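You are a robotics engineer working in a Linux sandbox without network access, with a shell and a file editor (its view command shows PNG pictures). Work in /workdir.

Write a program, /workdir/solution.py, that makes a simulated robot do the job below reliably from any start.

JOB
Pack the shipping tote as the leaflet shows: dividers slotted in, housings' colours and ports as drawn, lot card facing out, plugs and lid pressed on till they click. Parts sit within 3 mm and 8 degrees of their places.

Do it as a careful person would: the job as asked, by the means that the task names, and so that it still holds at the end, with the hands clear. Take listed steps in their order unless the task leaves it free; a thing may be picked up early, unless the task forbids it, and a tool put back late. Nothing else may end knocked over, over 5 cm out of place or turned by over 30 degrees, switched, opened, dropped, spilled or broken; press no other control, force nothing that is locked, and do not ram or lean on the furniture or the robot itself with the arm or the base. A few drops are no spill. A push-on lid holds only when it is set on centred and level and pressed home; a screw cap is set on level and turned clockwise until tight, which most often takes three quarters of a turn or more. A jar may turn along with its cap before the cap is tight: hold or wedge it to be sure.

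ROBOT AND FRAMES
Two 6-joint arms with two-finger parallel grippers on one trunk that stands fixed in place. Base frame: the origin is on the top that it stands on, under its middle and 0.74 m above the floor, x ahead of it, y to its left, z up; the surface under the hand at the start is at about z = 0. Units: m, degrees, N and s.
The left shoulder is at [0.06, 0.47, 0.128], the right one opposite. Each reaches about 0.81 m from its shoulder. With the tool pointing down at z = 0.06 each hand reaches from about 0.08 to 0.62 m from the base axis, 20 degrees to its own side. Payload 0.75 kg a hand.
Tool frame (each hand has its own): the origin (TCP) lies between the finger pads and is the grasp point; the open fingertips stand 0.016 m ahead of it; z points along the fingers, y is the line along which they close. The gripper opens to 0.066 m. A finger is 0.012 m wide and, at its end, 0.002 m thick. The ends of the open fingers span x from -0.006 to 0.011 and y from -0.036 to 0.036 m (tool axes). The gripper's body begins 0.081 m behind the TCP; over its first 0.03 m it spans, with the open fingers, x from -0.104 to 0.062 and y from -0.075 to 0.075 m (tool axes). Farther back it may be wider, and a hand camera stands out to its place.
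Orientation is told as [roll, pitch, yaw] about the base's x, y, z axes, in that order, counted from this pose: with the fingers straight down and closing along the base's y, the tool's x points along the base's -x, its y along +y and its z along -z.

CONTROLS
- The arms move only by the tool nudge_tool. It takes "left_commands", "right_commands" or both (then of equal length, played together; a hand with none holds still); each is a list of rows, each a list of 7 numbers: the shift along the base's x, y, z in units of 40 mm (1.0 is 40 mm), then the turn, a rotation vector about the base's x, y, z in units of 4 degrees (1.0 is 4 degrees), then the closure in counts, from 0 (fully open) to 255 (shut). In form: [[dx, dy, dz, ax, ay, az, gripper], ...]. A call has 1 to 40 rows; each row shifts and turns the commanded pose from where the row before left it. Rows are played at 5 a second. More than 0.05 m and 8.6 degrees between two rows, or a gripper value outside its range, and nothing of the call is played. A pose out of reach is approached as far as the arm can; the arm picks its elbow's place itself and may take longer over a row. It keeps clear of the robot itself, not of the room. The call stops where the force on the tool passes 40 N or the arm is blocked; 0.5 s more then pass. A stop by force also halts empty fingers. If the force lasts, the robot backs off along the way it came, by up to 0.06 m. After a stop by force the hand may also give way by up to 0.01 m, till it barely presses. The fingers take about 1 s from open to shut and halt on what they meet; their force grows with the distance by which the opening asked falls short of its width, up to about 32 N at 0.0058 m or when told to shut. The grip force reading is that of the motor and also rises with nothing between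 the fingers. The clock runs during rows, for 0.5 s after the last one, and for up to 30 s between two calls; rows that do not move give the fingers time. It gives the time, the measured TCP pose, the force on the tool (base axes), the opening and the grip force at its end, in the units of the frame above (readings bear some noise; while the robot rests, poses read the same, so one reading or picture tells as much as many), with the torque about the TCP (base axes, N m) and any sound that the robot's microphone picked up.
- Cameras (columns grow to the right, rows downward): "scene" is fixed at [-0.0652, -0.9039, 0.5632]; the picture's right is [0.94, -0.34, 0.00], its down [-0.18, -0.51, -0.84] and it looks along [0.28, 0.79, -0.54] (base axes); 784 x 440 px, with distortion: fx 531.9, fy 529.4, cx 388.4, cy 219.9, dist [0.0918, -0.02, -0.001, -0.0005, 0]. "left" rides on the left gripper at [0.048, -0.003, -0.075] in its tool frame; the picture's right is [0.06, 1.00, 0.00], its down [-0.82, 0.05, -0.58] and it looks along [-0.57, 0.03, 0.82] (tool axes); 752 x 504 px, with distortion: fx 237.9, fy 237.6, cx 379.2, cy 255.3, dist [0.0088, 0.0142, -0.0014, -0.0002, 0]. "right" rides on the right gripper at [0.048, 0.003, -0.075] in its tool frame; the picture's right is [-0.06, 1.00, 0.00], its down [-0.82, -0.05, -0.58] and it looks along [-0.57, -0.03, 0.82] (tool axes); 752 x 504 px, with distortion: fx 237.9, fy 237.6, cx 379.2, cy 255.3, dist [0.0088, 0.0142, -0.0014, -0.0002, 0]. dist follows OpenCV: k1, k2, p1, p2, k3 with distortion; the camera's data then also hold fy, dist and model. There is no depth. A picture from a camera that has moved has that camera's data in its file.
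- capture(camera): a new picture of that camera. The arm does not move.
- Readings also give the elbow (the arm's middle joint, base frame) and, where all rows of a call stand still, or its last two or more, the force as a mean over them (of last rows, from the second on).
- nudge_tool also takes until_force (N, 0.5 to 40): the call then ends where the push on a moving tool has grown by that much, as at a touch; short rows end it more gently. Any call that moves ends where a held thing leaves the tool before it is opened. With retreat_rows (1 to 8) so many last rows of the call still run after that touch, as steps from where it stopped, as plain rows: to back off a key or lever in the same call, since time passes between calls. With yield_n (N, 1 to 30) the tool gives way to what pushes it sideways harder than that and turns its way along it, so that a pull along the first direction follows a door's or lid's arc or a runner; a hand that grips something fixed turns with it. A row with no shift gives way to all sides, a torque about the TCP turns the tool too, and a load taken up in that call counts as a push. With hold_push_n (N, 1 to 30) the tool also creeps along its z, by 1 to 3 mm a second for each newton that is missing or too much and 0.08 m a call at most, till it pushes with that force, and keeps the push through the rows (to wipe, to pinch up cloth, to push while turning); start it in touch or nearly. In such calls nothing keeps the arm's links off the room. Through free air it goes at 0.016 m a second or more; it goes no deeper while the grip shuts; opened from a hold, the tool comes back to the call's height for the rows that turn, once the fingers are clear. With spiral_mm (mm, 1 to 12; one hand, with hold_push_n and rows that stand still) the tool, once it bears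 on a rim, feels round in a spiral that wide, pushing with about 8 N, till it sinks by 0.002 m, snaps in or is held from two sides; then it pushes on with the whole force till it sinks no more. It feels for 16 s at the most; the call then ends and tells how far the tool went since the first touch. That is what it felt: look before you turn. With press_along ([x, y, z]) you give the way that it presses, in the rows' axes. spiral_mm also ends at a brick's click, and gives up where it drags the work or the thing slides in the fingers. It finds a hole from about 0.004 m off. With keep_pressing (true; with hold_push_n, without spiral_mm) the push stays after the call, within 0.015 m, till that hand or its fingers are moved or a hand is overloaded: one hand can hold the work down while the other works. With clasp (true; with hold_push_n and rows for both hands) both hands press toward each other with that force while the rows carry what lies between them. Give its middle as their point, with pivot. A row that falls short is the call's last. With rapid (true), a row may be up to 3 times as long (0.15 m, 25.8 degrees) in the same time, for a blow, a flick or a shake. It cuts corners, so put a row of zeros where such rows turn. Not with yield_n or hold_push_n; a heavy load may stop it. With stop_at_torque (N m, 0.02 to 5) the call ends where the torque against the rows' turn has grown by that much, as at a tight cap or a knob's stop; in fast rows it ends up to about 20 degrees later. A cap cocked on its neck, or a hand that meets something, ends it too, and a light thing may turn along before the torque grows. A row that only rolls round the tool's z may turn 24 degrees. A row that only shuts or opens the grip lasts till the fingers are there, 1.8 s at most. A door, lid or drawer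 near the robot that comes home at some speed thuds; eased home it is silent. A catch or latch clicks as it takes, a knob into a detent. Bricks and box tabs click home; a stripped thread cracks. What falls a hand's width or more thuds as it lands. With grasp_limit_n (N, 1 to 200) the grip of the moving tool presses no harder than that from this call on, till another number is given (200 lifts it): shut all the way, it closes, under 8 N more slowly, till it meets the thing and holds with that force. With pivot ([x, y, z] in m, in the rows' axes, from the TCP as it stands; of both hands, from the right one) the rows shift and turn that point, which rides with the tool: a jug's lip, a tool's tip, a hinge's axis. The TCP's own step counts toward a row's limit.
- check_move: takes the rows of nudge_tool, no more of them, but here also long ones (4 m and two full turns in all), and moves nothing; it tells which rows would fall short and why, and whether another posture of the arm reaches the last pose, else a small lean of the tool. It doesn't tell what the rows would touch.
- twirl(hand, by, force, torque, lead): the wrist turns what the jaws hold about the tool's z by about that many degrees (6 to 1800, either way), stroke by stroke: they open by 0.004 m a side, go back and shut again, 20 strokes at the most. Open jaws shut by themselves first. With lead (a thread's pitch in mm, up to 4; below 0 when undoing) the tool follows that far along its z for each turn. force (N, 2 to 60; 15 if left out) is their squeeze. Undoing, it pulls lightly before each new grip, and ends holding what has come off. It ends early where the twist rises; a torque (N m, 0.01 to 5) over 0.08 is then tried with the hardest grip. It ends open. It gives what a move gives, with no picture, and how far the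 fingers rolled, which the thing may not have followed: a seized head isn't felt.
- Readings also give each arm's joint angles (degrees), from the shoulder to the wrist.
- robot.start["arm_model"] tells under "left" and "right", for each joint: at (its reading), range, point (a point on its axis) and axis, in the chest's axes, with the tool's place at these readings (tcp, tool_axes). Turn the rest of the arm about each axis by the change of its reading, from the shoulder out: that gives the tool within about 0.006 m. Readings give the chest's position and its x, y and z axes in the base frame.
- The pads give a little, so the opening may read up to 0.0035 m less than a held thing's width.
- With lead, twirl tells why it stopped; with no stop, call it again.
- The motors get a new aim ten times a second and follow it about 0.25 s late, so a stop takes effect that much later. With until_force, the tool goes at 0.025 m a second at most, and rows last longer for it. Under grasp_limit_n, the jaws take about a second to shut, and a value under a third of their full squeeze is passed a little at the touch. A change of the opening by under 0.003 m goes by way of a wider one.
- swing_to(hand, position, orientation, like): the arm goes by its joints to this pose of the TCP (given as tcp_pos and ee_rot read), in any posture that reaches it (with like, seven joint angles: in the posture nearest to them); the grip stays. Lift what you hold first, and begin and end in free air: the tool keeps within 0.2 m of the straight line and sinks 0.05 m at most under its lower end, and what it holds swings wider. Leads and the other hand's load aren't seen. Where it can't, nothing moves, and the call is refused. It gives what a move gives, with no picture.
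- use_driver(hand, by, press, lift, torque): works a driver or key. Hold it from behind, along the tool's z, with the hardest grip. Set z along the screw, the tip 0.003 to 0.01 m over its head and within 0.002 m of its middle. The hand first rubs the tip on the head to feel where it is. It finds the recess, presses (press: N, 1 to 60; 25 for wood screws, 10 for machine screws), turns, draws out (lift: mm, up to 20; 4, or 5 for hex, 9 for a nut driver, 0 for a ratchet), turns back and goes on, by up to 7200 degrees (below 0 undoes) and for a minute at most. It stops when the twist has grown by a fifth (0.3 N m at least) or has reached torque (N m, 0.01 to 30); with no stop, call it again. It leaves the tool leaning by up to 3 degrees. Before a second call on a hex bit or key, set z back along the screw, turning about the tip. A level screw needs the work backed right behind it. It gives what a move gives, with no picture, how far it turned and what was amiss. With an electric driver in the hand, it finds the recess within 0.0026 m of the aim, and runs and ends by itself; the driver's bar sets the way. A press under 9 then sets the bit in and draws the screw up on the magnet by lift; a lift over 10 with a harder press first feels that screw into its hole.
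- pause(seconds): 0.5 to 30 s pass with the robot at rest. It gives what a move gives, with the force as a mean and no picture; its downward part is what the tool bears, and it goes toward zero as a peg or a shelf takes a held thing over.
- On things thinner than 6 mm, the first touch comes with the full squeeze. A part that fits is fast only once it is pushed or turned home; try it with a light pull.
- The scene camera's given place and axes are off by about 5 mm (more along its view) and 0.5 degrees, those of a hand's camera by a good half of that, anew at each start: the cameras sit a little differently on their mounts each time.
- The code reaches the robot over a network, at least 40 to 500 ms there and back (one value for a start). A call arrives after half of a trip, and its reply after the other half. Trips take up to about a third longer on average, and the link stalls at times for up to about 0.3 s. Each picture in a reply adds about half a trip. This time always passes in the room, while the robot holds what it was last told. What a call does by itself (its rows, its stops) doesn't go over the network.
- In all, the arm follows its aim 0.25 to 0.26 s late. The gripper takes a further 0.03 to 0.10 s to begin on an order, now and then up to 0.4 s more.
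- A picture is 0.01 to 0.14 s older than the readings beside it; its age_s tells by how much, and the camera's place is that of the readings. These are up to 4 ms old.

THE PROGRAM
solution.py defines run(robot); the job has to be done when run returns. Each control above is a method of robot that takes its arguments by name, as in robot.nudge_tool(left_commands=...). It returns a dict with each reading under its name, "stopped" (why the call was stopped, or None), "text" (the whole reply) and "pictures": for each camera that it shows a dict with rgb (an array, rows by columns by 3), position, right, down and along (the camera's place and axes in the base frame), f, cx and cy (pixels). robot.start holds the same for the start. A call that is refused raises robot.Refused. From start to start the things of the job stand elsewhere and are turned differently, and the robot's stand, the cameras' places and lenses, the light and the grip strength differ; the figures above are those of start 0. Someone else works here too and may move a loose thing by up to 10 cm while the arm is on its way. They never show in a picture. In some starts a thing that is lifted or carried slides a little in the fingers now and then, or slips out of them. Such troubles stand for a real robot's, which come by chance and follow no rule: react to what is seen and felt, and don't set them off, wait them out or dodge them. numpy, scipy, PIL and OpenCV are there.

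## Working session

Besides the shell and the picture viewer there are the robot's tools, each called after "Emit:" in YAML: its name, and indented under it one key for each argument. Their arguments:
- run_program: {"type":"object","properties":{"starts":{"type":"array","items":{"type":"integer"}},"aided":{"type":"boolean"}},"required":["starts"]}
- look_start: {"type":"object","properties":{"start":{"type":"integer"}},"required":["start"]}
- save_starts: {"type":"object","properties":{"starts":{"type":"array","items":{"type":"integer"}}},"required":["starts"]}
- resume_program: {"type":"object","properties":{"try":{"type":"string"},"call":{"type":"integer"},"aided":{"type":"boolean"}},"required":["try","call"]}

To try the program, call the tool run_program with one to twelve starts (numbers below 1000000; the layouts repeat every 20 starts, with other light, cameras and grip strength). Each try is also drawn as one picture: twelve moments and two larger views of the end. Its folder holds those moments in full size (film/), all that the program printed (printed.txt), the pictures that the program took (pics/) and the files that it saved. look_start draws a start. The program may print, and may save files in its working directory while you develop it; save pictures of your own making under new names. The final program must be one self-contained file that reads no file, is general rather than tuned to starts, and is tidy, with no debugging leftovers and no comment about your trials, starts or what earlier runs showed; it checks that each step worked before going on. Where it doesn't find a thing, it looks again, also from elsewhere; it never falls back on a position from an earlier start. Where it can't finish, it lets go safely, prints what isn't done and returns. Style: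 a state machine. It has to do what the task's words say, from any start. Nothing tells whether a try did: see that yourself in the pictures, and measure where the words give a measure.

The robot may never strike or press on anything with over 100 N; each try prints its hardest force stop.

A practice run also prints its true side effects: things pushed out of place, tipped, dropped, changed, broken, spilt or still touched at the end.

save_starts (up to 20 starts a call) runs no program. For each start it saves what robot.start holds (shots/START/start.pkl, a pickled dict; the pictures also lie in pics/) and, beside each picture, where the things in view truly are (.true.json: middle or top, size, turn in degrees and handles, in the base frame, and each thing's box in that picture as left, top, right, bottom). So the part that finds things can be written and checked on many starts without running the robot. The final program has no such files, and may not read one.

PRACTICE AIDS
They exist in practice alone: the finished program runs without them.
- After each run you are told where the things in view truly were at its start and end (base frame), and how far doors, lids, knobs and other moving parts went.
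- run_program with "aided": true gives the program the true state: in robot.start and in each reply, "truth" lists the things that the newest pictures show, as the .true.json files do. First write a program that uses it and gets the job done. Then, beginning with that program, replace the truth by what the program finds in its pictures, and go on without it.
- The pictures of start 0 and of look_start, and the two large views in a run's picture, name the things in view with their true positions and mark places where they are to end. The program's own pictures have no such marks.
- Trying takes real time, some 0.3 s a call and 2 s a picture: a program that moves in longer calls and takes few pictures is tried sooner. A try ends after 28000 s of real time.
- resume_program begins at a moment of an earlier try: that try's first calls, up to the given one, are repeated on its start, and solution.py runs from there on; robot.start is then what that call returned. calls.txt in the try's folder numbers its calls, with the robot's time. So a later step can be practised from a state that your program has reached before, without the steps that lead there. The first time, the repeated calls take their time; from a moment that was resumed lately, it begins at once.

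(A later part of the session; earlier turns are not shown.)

View /workdir/v/m.png

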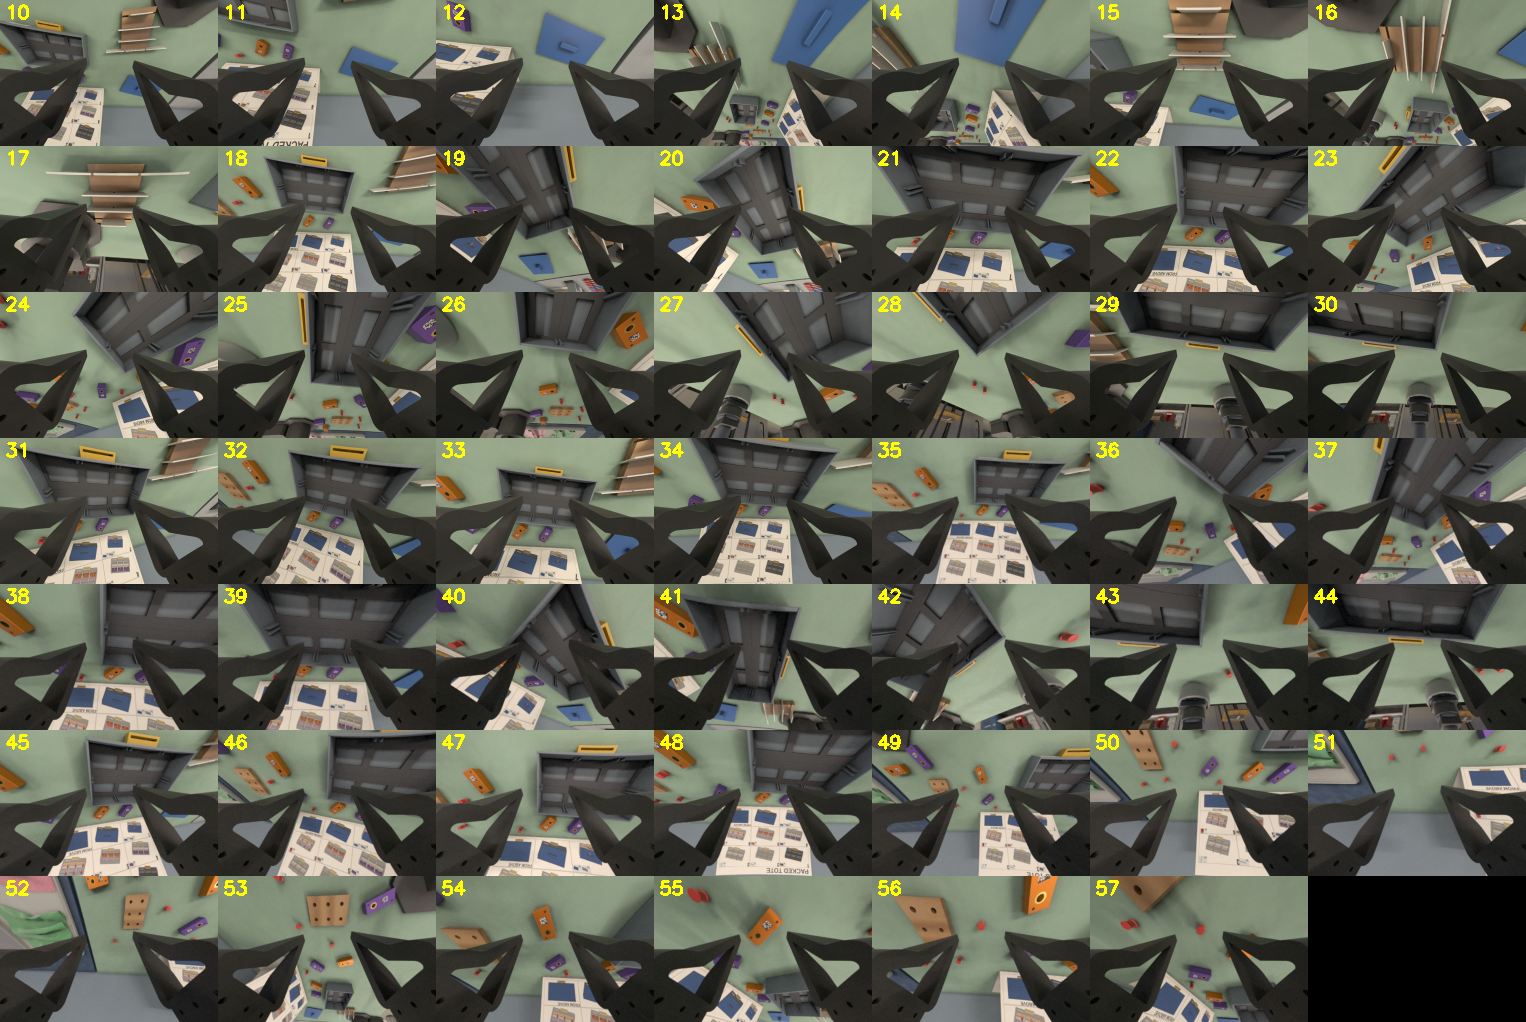

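```bash
cd /workdir/dev; cat > cache.py <<'E'
import t1,pickle
for s in [1,6,8,13,17]:
    cal,out=t1.process(s)
    pickle.dump({c['i']:(c['v'].pose,cal.tool(c['h'],c['q'])) for c in out},open(f'poses{s}.pkl','wb'))
E
python3 cache.py > /dev/null
cat > vw.py <<'E'
import data,pickle
from data import caps,true,tpose,mont,gam,grid
from core import *
def views(s):
    C=caps(f'005_start{s}');P=pickle.load(open(f'/workdir/dev/poses{s}.pkl','rb'))
    def get(i):
        c=C[i];v=View(c['pic'],P[i][0]);v.rgb=c['rgb'];v.c=c;v.tool=P[i][1]
        for H in finger_hulls(c['w']): v.cover(apply(P[i][1],H))
        return v
    return get,len(C)
def ortho(v,pose,o,ux,uy,nx,ny,res):
    X=np.array(o,float)*MM+(np.arange(nx)*res*MM)[None,:,None]*np.array(ux)+(np.arange(ny)*res*MM)[:,None,None]*np.array(uy)
    G=v.project(apply(pose,X)).astype(np.float32)
    return cv2.remap(np.ascontiguousarray(v.rgb[:,:,::-1]),G[...,0],G[...,1],cv2.INTER_CUBIC)
def crop(v,pts,out=400,margin=12,over=(),g=.7):
    px=np.clip(v.project(pts),0,v.size);c=(px.min(0)+px.max(0))/2;r=(px.max(0)-px.min(0)).max()/2+margin;s=out/(2*r)
    A=np.array([[s,0,out/2-s*c[0]],[0,s,out/2-s*c[1]]])
    im=cv2.warpAffine(gam(np.ascontiguousarray(v.rgb[:,:,::-1]),g),A,(out,out),flags=cv2.INTER_CUBIC)
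    for k,P in enumerate(over):
        for p in v.project(P)*s+A[:,2]:
            if abs(p).max()<5000: cv2.circle(im,(int(p[0]*16),int(p[1]*16)),12,[(0,255,255),(255,255,0),(0,0,255),(255,0,255)][k%4],-1,cv2.LINE_AA,4)
    return im
def own(shape): return [(None,b) for b in shape.solids]
def vis(v,shape,pose): return apply(pose,v._visible(shape.edges,pose,own(shape))[0]['at'])
E
cat > m2.py <<'E'
from vw import *
ims=[]
for s in [6,8,13]:
    get,n=views(s)
    for i in (n-4,n-3):
        v=get(i);t=min(true(v.c,'valve housing'),key=lambda t:length(np.array(t['centre'][:2])-v.tool[:2,3]))
        g=tpose(t);sh=max((PURPLE_HOUSING,ORANGE_HOUSING),key=lambda sh:v.share(apply(g,sh.body.corners*.7),sh.colour))
        f=v.fit(sh.body.edges(sh.colour),g,spread((3,3,1),(.3,.3,3)))
        print(s,i,f.share,as_step(inverse(g)@f.pose)*[1e3,1e3,1e3,57,57,57])
        ims.append(grid(gam(ortho(v,f.pose,(-35,-20,22),(1,0,0),(0,1,0),700,400,.1),.7),-.035,-.02,1,1,1e-4,5))
mont(ims,2,'/workdir/v/m.png')
E
python3 m2.py
```

```text
6 57 0.7 [ 3.51 -4.73  0.54  0.03 -0.02 -0.82]
6 58 0.7207207207207207 [ 3.4  -5.25 -0.01  0.03  0.04 -0.98]
8 50 1.0 [ 0.05  4.84 -0.19 -0.01  0.2  -0.11]
8 51 1.0 [ 0.46  5.44 -0.81  0.02  0.16 -0.32]
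13 53 0.6153846153846154 [ 0.    0.12 -0.28  0.02 -0.01 -0.06]
13 54 1.0 [ 0.71 -0.06 -0.2   0.02  0.07 -0.9 ]
```

View /workdir/v/m.png

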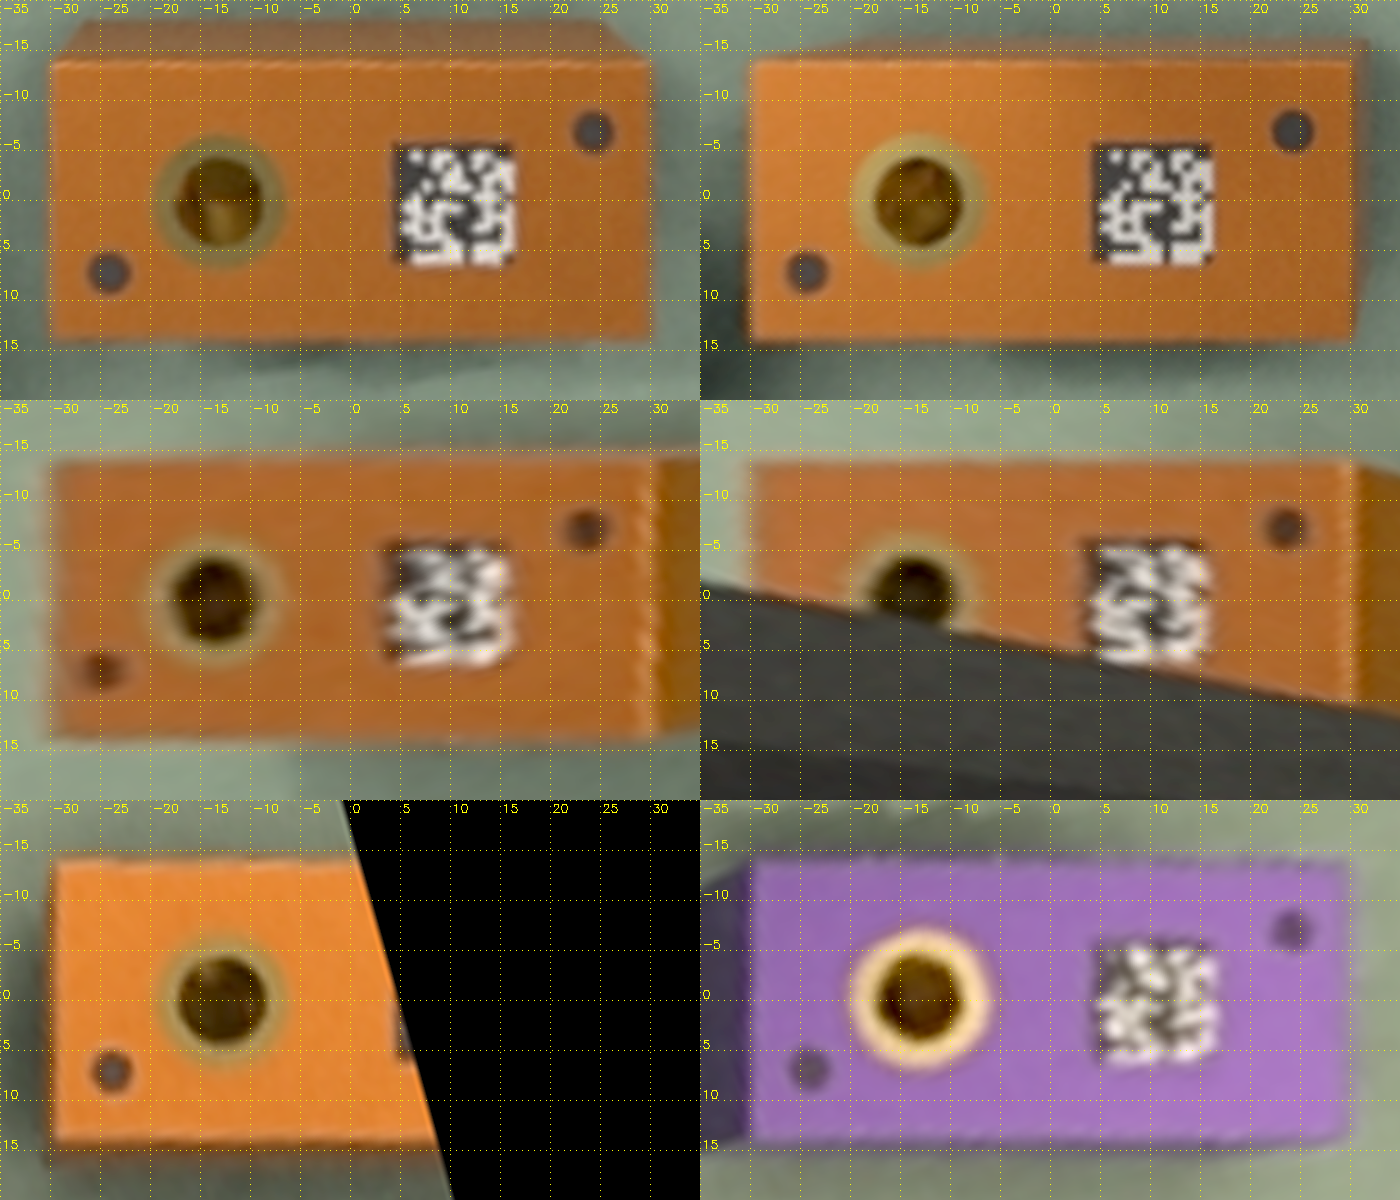

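```bash
cd /workdir/dev; cat > m3.py <<'E'
from vw import *
ims=[]
for s in [6,8,13]:
    get,n=views(s)
    for i in (12,13,14):
        v=get(i);t=[t for t in v.c['truth'] if 'lid' in t['name']][0]
        if i==12: print(t)
        g=tpose(t)
        ims.append(crop(v,apply(g,LID.body.corners),330,over=[]))
    for i in (n-1,):
        v=get(i);t=min(true(v.c,'port plug'),key=lambda t:length(np.array(t['centre'][:2])-v.tool[:2,3]))
        ims.append(crop(v,apply(tpose(t),PLUG.body.corners),330,over=[]))
mont(ims,4,'/workdir/v/m.png')
E
python3 m3.py
```

```text
Traceback (most recent call last):
  File "/workdir/dev/m3.py", line 6, in <module>
    v=get(i);t=[t for t in v.c['truth'] if 'lid' in t['name']][0]
               ~~~~~~~~~~~~~~~~~~~~~~~~~~~~~~~~~~~~~~~~~~~~~~~^^^
IndexError: list index out of range
```

View /workdir/v/m.png

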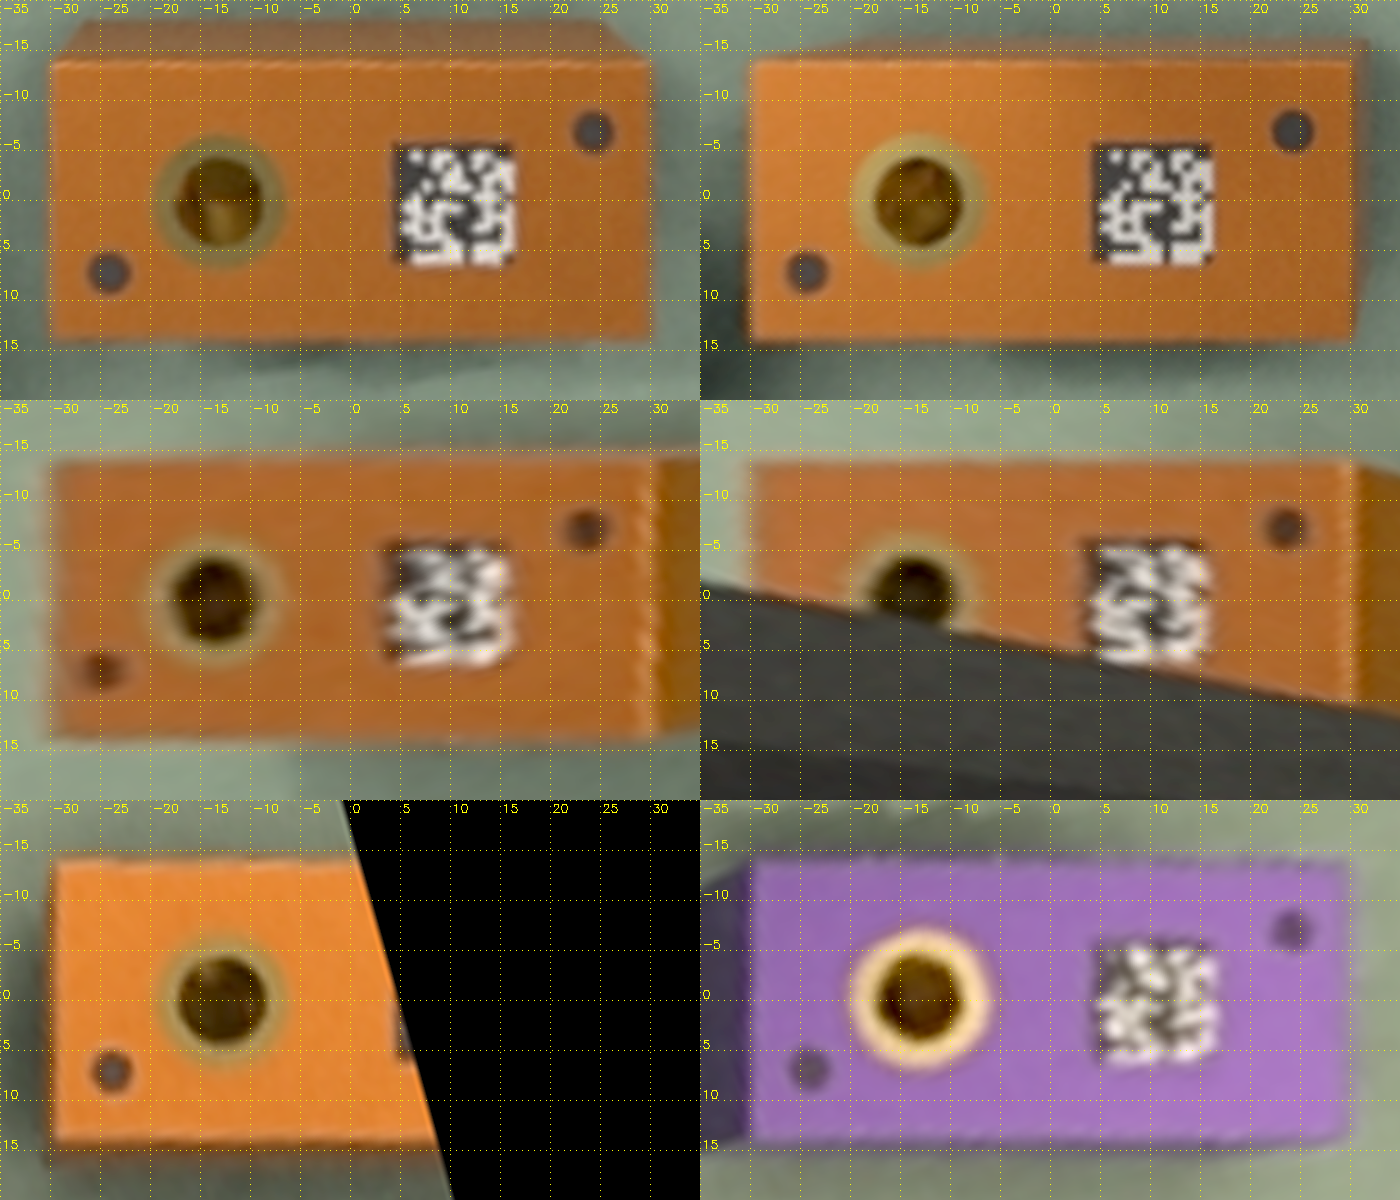

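```bash
cd /workdir/dev; rm -f ../v/m.png; cat >> vw.py <<'E'
def guess(v,px,h):
    P=v.locate(px[::max(1,len(px)//500)],h)[:,:2];(x,y),(a,b),t=cv2.minAreaRect(P.astype(np.float32)*1000)
    return standing(x/1e3,y/1e3,(t+(90 if b>a else 0))*DEG),max(a,b),min(a,b)
U=np.array([1e3,1e3,1e3,57.3,57.3,57.3])
E
cat > m3.py <<'E'
from vw import *
ims=[]
for s in [6,8,13]:
    get,n=views(s)
    v=get(12);print({t['name'] for t in v.c['truth']})
    g,a,b=guess(v,max(v.blobs(BLUE,500),key=len),.011);print(a,b)
    for i in (12,13,14):
        v=get(i)
        ims.append(crop(v,apply(g,LID.body.corners),330,over=[]))
    for i in (n-1,):
        v=get(i);t=min(true(v.c,'port plug'),key=lambda t:length(np.array(t['centre'][:2])-v.tool[:2,3]))
        ims.append(crop(v,apply(tpose(t),PLUG.body.corners),330,over=[]))
mont(ims,4,'/workdir/v/m.png')
E
python3 m3.py
```

```text
{'lot card', 'shipping tote', 'short divider', 'long divider', 'valve housing', 'port plug'}
229.0489044189453 133.70413208007812
{'lot card', 'shipping tote', 'short divider', 'long divider', 'valve housing', 'port plug'}
229.4413604736328 134.11282348632812
{'shipping tote', 'short divider', 'long divider', 'valve housing', 'port plug'}
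226.9514617919922 132.09124755859375
```

View /workdir/v/m.png

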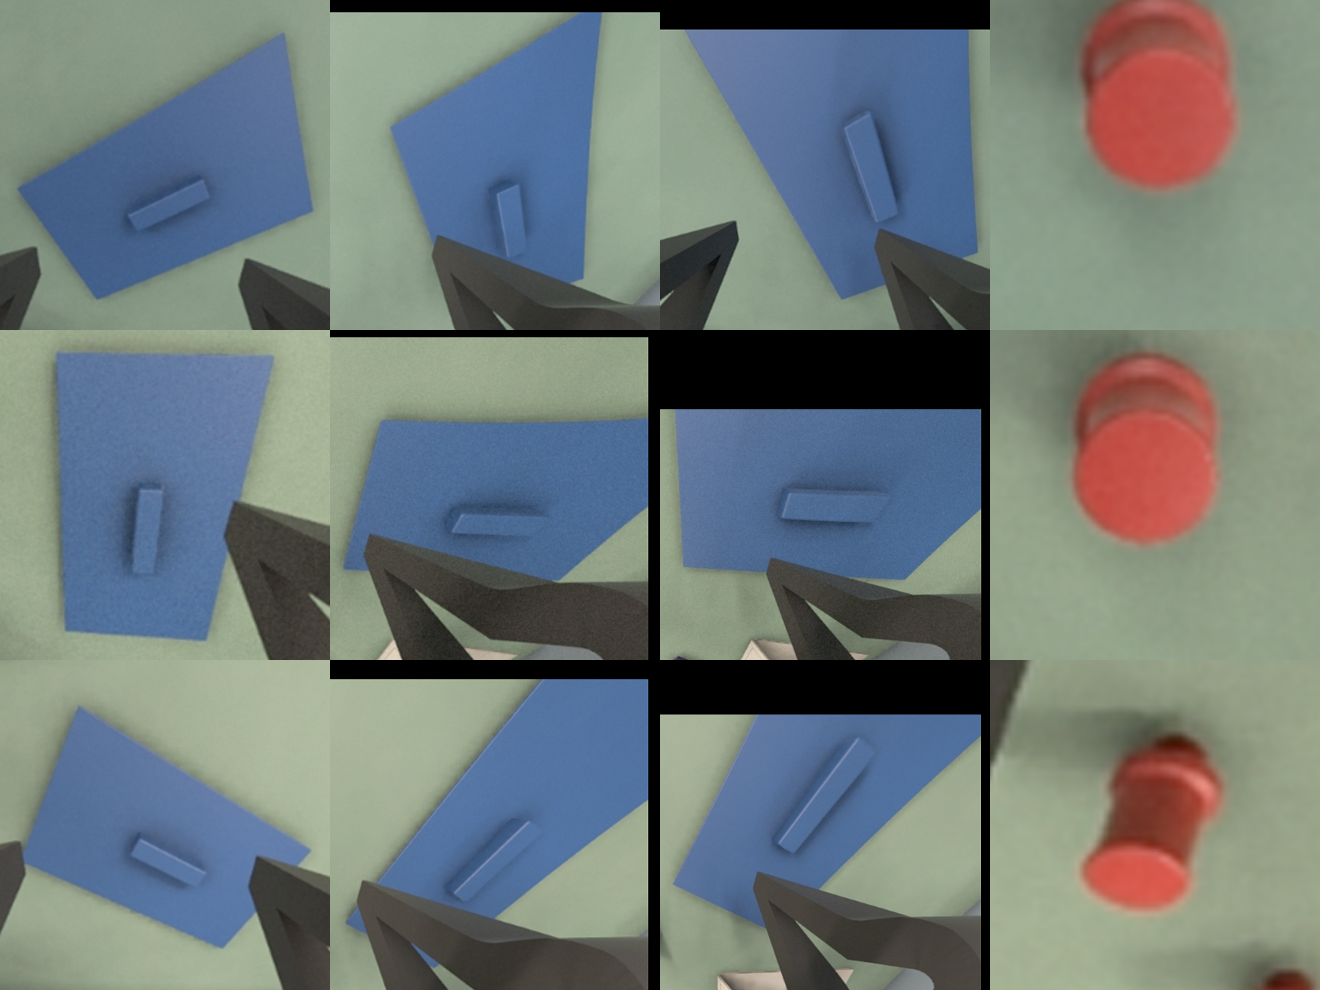

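```bash
cd /workdir/dev; rm -f ../v/m.png; cat > m3.py <<'E'
from vw import *
ims=[]
for s in [6,8,13]:
    get,n=views(s)
    v=get(12)
    g,a,b=guess(v,max(v.blobs(BLUE,500),key=len),.008)
    for i in (12,13,14):
        v=get(i);f=v.fit(LID.edges,g,spread((4,4,4),(.2,.2,2)));print(s,i,round(f.share,2),as_step(inverse(g)@f.pose)*U)
        if i==14 or (s,i)==(6,12): ims.append(grid(gam(ortho(v,f.pose,(-40,-20,28),(1,0,0),(0,1,0),660,330,.12),.7),-.04,-.02,1,1,1.2e-4,5))
get,n=views(8)
for i in (15,17):
    v=get(i);g=tpose(true(v.c,'long divider')[0]);st=v.search(LONG_DIVIDER.body,WHITE,g,spread((4,4,.5),(.2,.2,1)));f=v.fit(LONG_DIVIDER.edges,g,spread((4,4,.5),(2,.2,1)),start=st,reach=5);print(f.share,as_step(inverse(g)@f.pose)*U)
    if i==15: P=f.pose
v=get(15)
ims.append(grid(ortho(v,P,(-120,-1.5,45),(1,0,0),(0,0,-1),660,330,.36),-.12,.045,1,-1,3.6e-4,10))
ims.append(grid(ortho(get(17),P,(-80,-68+1.5,45),(1,0,0),(0,0,-1),660,330,.24),-.08,.045,1,-1,2.4e-4,10))
ims.append(grid(ortho(get(16),P,(-70,-160,0),(0,1,0),(1,0,0),660,330,.4),-.16,-.07,1,1,4e-4,20))
ims.append(crop(get(16),apply(P,Block((-60,60),(-110,10),(0,30)).corners),330))
mont(ims,2,'/workdir/v/m.png')
E
python3 m3.py
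```

```text
6 12 0.99 [-0.14  0.76 -0.93  0.04 -0.05 -0.22]
6 13 1.0 [-0.2   0.29 -0.94  0.   -0.05 -0.23]
6 14 1.0 [-0.73  0.47 -2.24  0.01 -0.08 -0.17]
8 12 1.0 [-0.64 -0.03 -0.7   0.02  0.02  0.05]
8 13 1.0 [-1.06 -0.24 -1.46  0.01  0.01  0.17]
8 14 1.0 [-0.54  0.03 -1.34  0.02  0.04  0.23]
13 12 0.99 [ 0.99 -0.29 -3.17 -0.07  0.19  0.05]
13 13 1.0 [ 3.15  0.59 -1.88 -0.    0.01  0.15]
13 14 1.0 [ 3.21  0.02 -1.65  0.   -0.01  0.09]
0.9541284403669725 [-0.    6.94 -0.09  7.44  0.01 -0.76]
0.9504950495049505 [-6.81  1.24 -0.1   0.13  0.02 -0.51]
```

View /workdir/v/m.png

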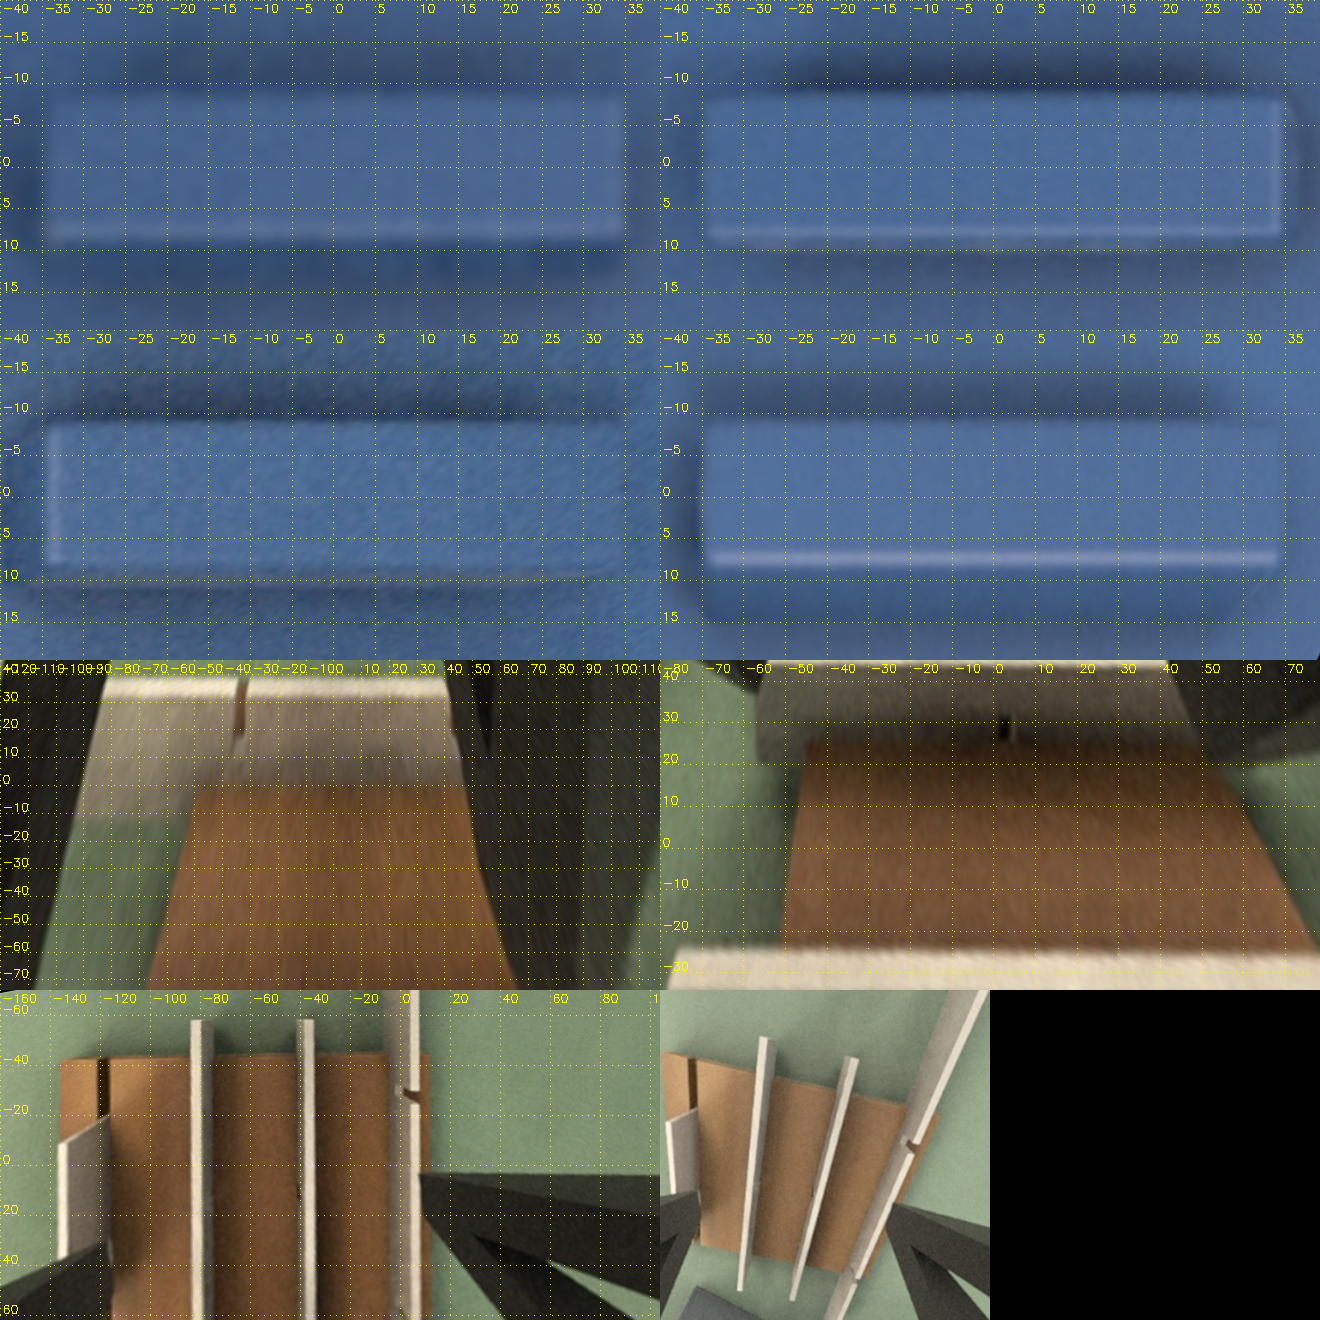

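```bash
cd /workdir/dev; rm -f ../v/m.png; cat > m4.py <<'E'
from vw import *
from scipy.optimize import least_squares
def sv(s,c):
    p=pickle.load(open(f'/workdir/shots/{s}/start.pkl','rb'))['pictures'][c]
    v=View(p,frame(np.c_[p['right'],p['down'],p['along']],p['position']));v.rgb=p['rgb'];return v
if __name__=='__main__':
    v=sv(0,'scene')
    px=np.array([[444,150],[531,221],[634,79]],float)
    ims=[cv2.resize(cv2.imread(f'/workdir/shots/{s}/pics/000_scene.png'),None,fx=.4,fy=.4,interpolation=cv2.INTER_AREA) for s in range(20)]
    mont(ims,5,'/workdir/v/m.png',1,list(range(20)))
E
python3 m4.py
```

```text
(no output)
```

View /workdir/v/m.png

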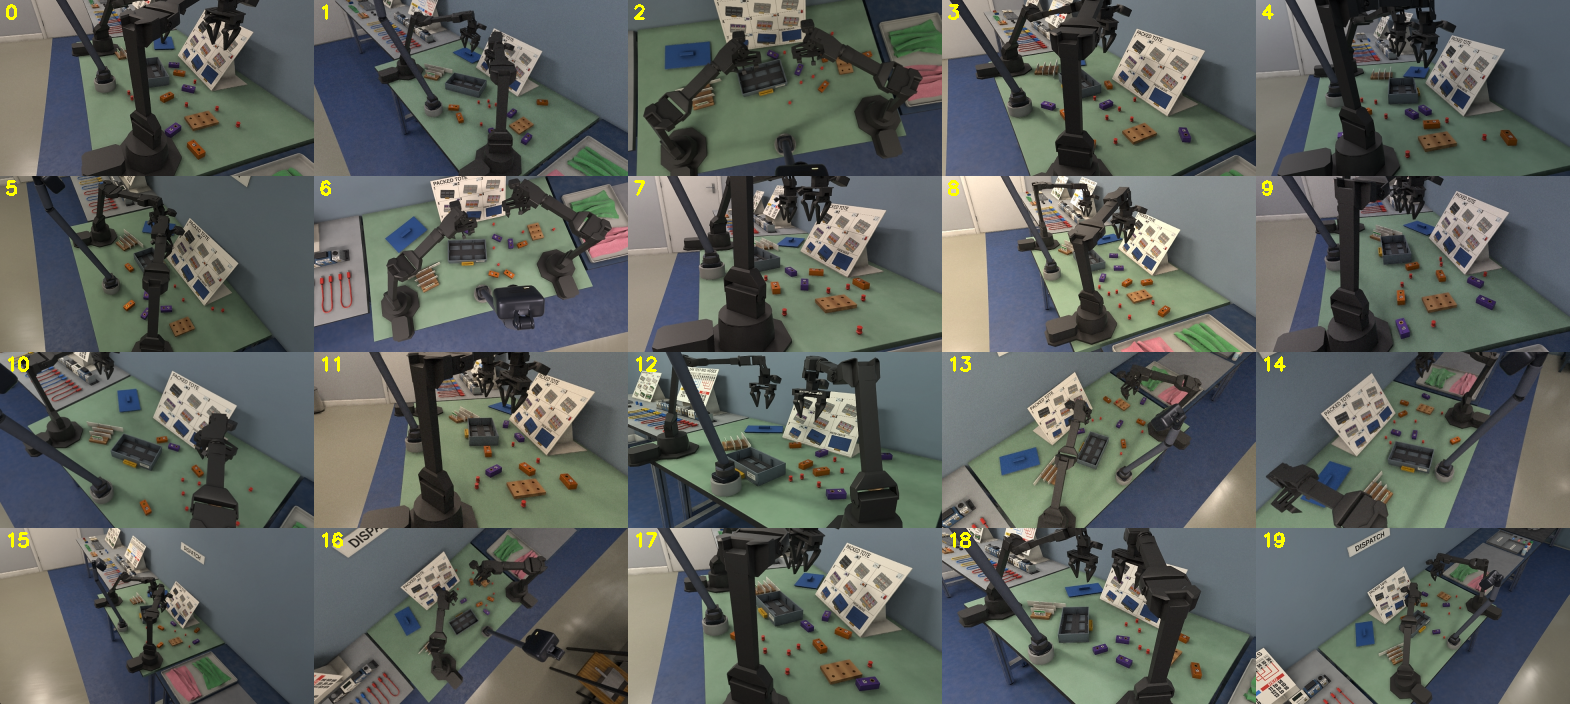

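```bash
cd /workdir/dev; rm -f ../v/m.png; cat > m5.py <<'E'
from m4 import *
R={3:[(1113,75),(1172,115),(1204,50),(1137,29)],4:[(1439,90),(1488,120),(1519,53),(1461,35)],9:[(1429,239),(1480,274),(1509,213),(1449,191)],17:[(814,598),(880,636),(914,567),(845,542)],14:[(1347,455),(1394,415),(1375,373),(1321,413)]}
def corners(p):
    x,y,t,W,H,a=p;return apply(standing(x,y,t,.002),[(0,W/2,0),(0,-W/2,0),(H*np.cos(a),-W/2,H*np.sin(a)),(H*np.cos(a),W/2,H*np.sin(a))])
ims=[];tops=[]
for s,c in R.items():
    v=sv(s,'scene');px=(np.array(c,float)-((s%5)*314,(s//5)*176)+.5)/.4-.5
    r=least_squares(lambda p:(v.project(corners(p))-px).ravel(),[.5,0,0,.34,.3,1]);print(s,r.x*[1e3,1e3,57.3,1e3,1e3,57.3],r.cost)
    P=standing(*r.x[:3]);ims.append(grid(ortho(v,P,(-750,-800,0),(0,1,0),(1,0,0),533,400,3),-.8,-.75,1,1,3e-3,100))
mont(ims,3,'/workdir/v/m.png')
E
sed -i 's/range(-400,400,step)/range(-1000,1000,step)/' data.py; python3 m5.py
```

```text
3 [ 546.13 -127.92    2.05  427.19  285.94   63.35] 32.15231797205479
4 [ 546.17 -169.83    5.89  369.12  284.76   68.88] 41.76368892115518
9 [570.26 -34.53   9.9  430.38 281.52  70.24] 21.977127230383942
17 [557.16 -63.2   10.81 385.13 282.89  65.8 ] 153.95822868323677
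14 [502.66 -67.66  -6.99 416.22 293.41  70.62] 23.796496043095146
```

View /workdir/v/m.png

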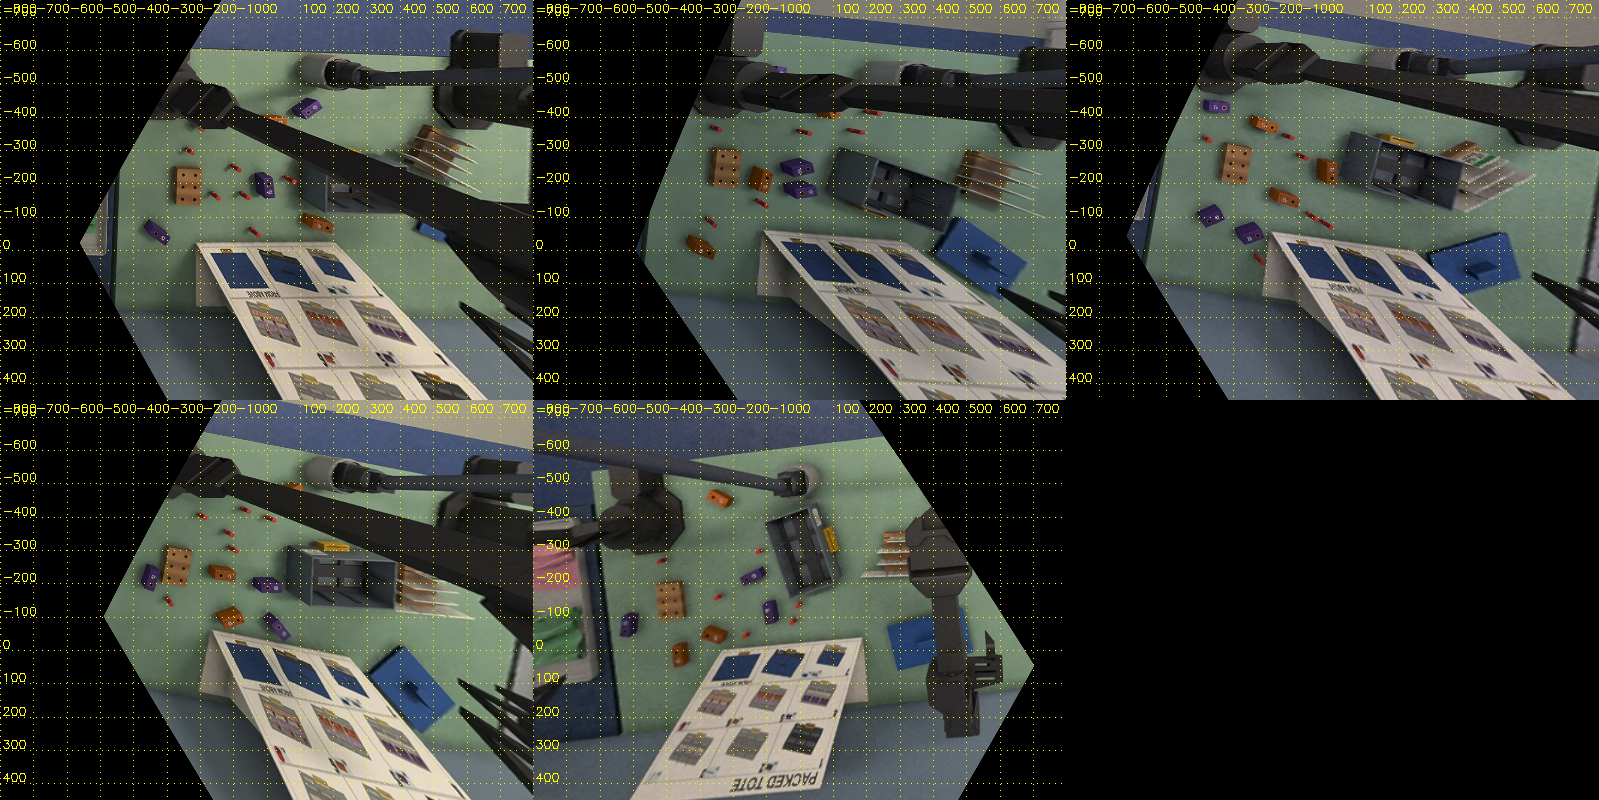

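```bash
cd /workdir/dev; rm -f ../v/m.png; cat > m6.py <<'E'
from m4 import *
def corners(p):
    x,y,t,W,H,a=p;return apply(standing(x,y,t,.003),[(0,W/2,0),(0,-W/2,0),(H*np.cos(a),-W/2,H*np.sin(a)),(H*np.cos(a),W/2,H*np.sin(a))])
ims=[]
for s in (3,4,9,17,14,11,5):
    v=sv(s,'scene');m=((v.classes&WHITE>0)&(v.image[...,0]>1.0*v.table_colour[1])).astype(np.uint8)
    c0=v.project(np.array([.58,-.06,.12]))
    cs=[c for c in cv2.findContours(cv2.morphologyEx(m,cv2.MORPH_OPEN,np.ones((2,2))),0,1)[0] if len(c)>200]
    c=min(cs,key=lambda c:length(c[:,0].mean(0)-c0));h=cv2.convexHull(c)
    q=cv2.approxPolyN(h,4).reshape(-1,2).astype(float) if hasattr(cv2,'approxPolyN') else cv2.approxPolyDP(h,15,True).reshape(-1,2).astype(float)
    if len(q)!=4: continue
    r=min((least_squares(lambda p:(v.project(corners(p))-np.roll(q[::d],k,0)).ravel(),[.5,0,0,.4,.3,1],bounds=([.3,-.3,-.5,.2,.2,.5],[.7,.3,.5,.6,.5,1.5])) for k in range(4) for d in (1,-1)),key=lambda r:r.cost);print(s,r.x*[1e3,1e3,57.3,1e3,1e3,57.3],r.cost)
    ims.append(crop(v,corners(r.x),300,over=[np.linspace(corners(r.x),np.roll(corners(r.x),1,0),30).reshape(-1,3)],g=1))
mont(ims,4,'/workdir/v/m.png')
E
python3 m6.py
```

```text
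3 [ 515.98 -141.81    2.52  413.45  299.1    59.79] 0.7132017526840266
4 [488.82 -82.74   0.84 430.94 304.7   60.03] 0.1564675575587713
9 [536.59 -19.11   1.6  437.08 306.45  60.03] 0.5473275559653489
17 [525.11 -35.68  -0.38 418.13 298.84  59.33] 0.016933698939227172
14 [476.62 -27.78  -1.8  443.53 333.61  76.46] 471.1648313459813
11 [534.22  21.07   1.27 421.26 300.21  59.81] 0.0047802395234102036
5 [ 419.1  -102.69    4.09  427.8   305.73   60.23] 0.059961425545283255
```

View /workdir/v/m.png

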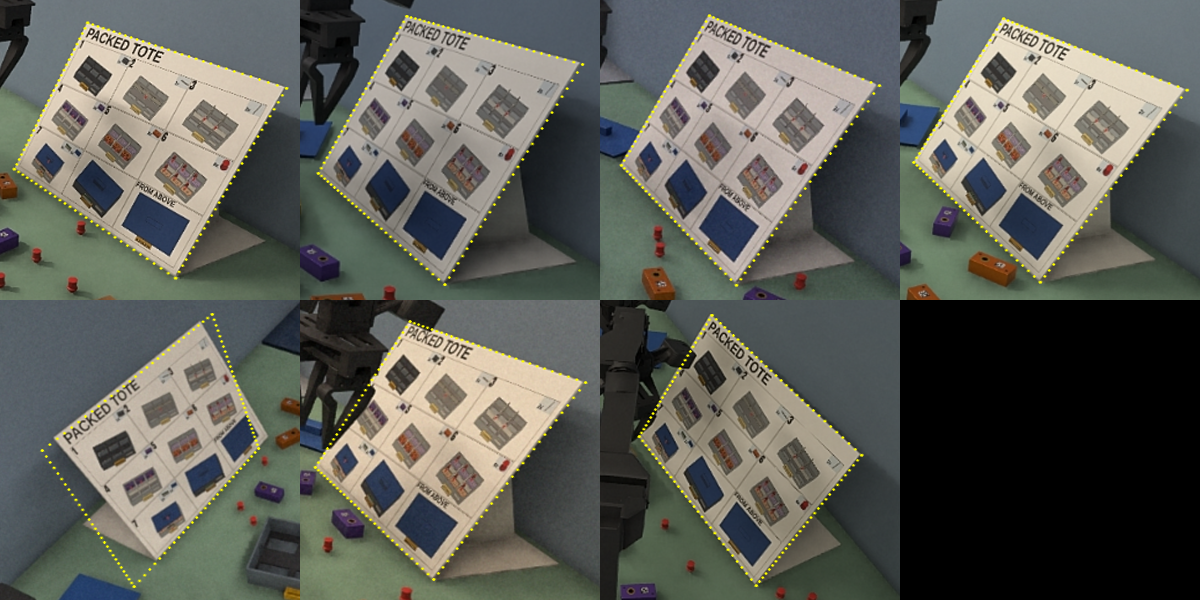

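```bash
cd /workdir/dev; rm -f ../v/m.png; cat > m7.py <<'E'
from m4 import *
SHEET=Block((0,2),(-210,210),(0,300));ims=[]
for s in range(20):
    best=None
    for c in ('left','right'):
        v=sv(s,c)
        m=((v.classes&WHITE>0)&(v.image[...,0]>.95*v.table_colour[1])).astype(np.uint8)
        m=cv2.morphologyEx(m,cv2.MORPH_CLOSE,np.ones((5,5)))
        cs=cv2.findContours(m,0,1)[0];m[:]=0;cv2.drawContours(m,cs,-1,1,-1)
        v.classes&=np.uint16(0xffff^WHITE);v.classes[m>0]|=WHITE
        v.free=(cv2.dilate(cv2.morphologyEx((v.image[...,0]<.4*v.table_colour[1]).astype(np.uint8)&(1-m),cv2.MORPH_OPEN,np.ones((5,5))),np.ones((5,5)))==0).astype(np.uint8)
        g=standing(.5,-.05)@turn_y(30*DEG);A=adjoint(inverse(turn_y(30*DEG)));cov=A@spread((50,70,10),(3,3,4))@A.T
        p=v.search(SHEET,WHITE,g,cov,rim=.02,rounds=10)
        f=v.fit(SHEET.edges(WHITE),g,cov,start=p);p=f.pose
        pts=apply(p,[(0,y,z) for y in range(-60,200,20) for z in (110,140,170)]);sc=v.shows(v.project(pts)).mean()*f.share/length(pts.mean(0)-v.eye)
        if best is None or sc>best[0]: best=sc,ortho(v,p,(0,210,190),(0,-1,0),(0,0,-1),390,140,.72)
    ims.append(best[1])
mont(ims,4,'/workdir/v/m.png',1,list(range(20)))
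E
python3 m7.py
```

```text
(no output)
```

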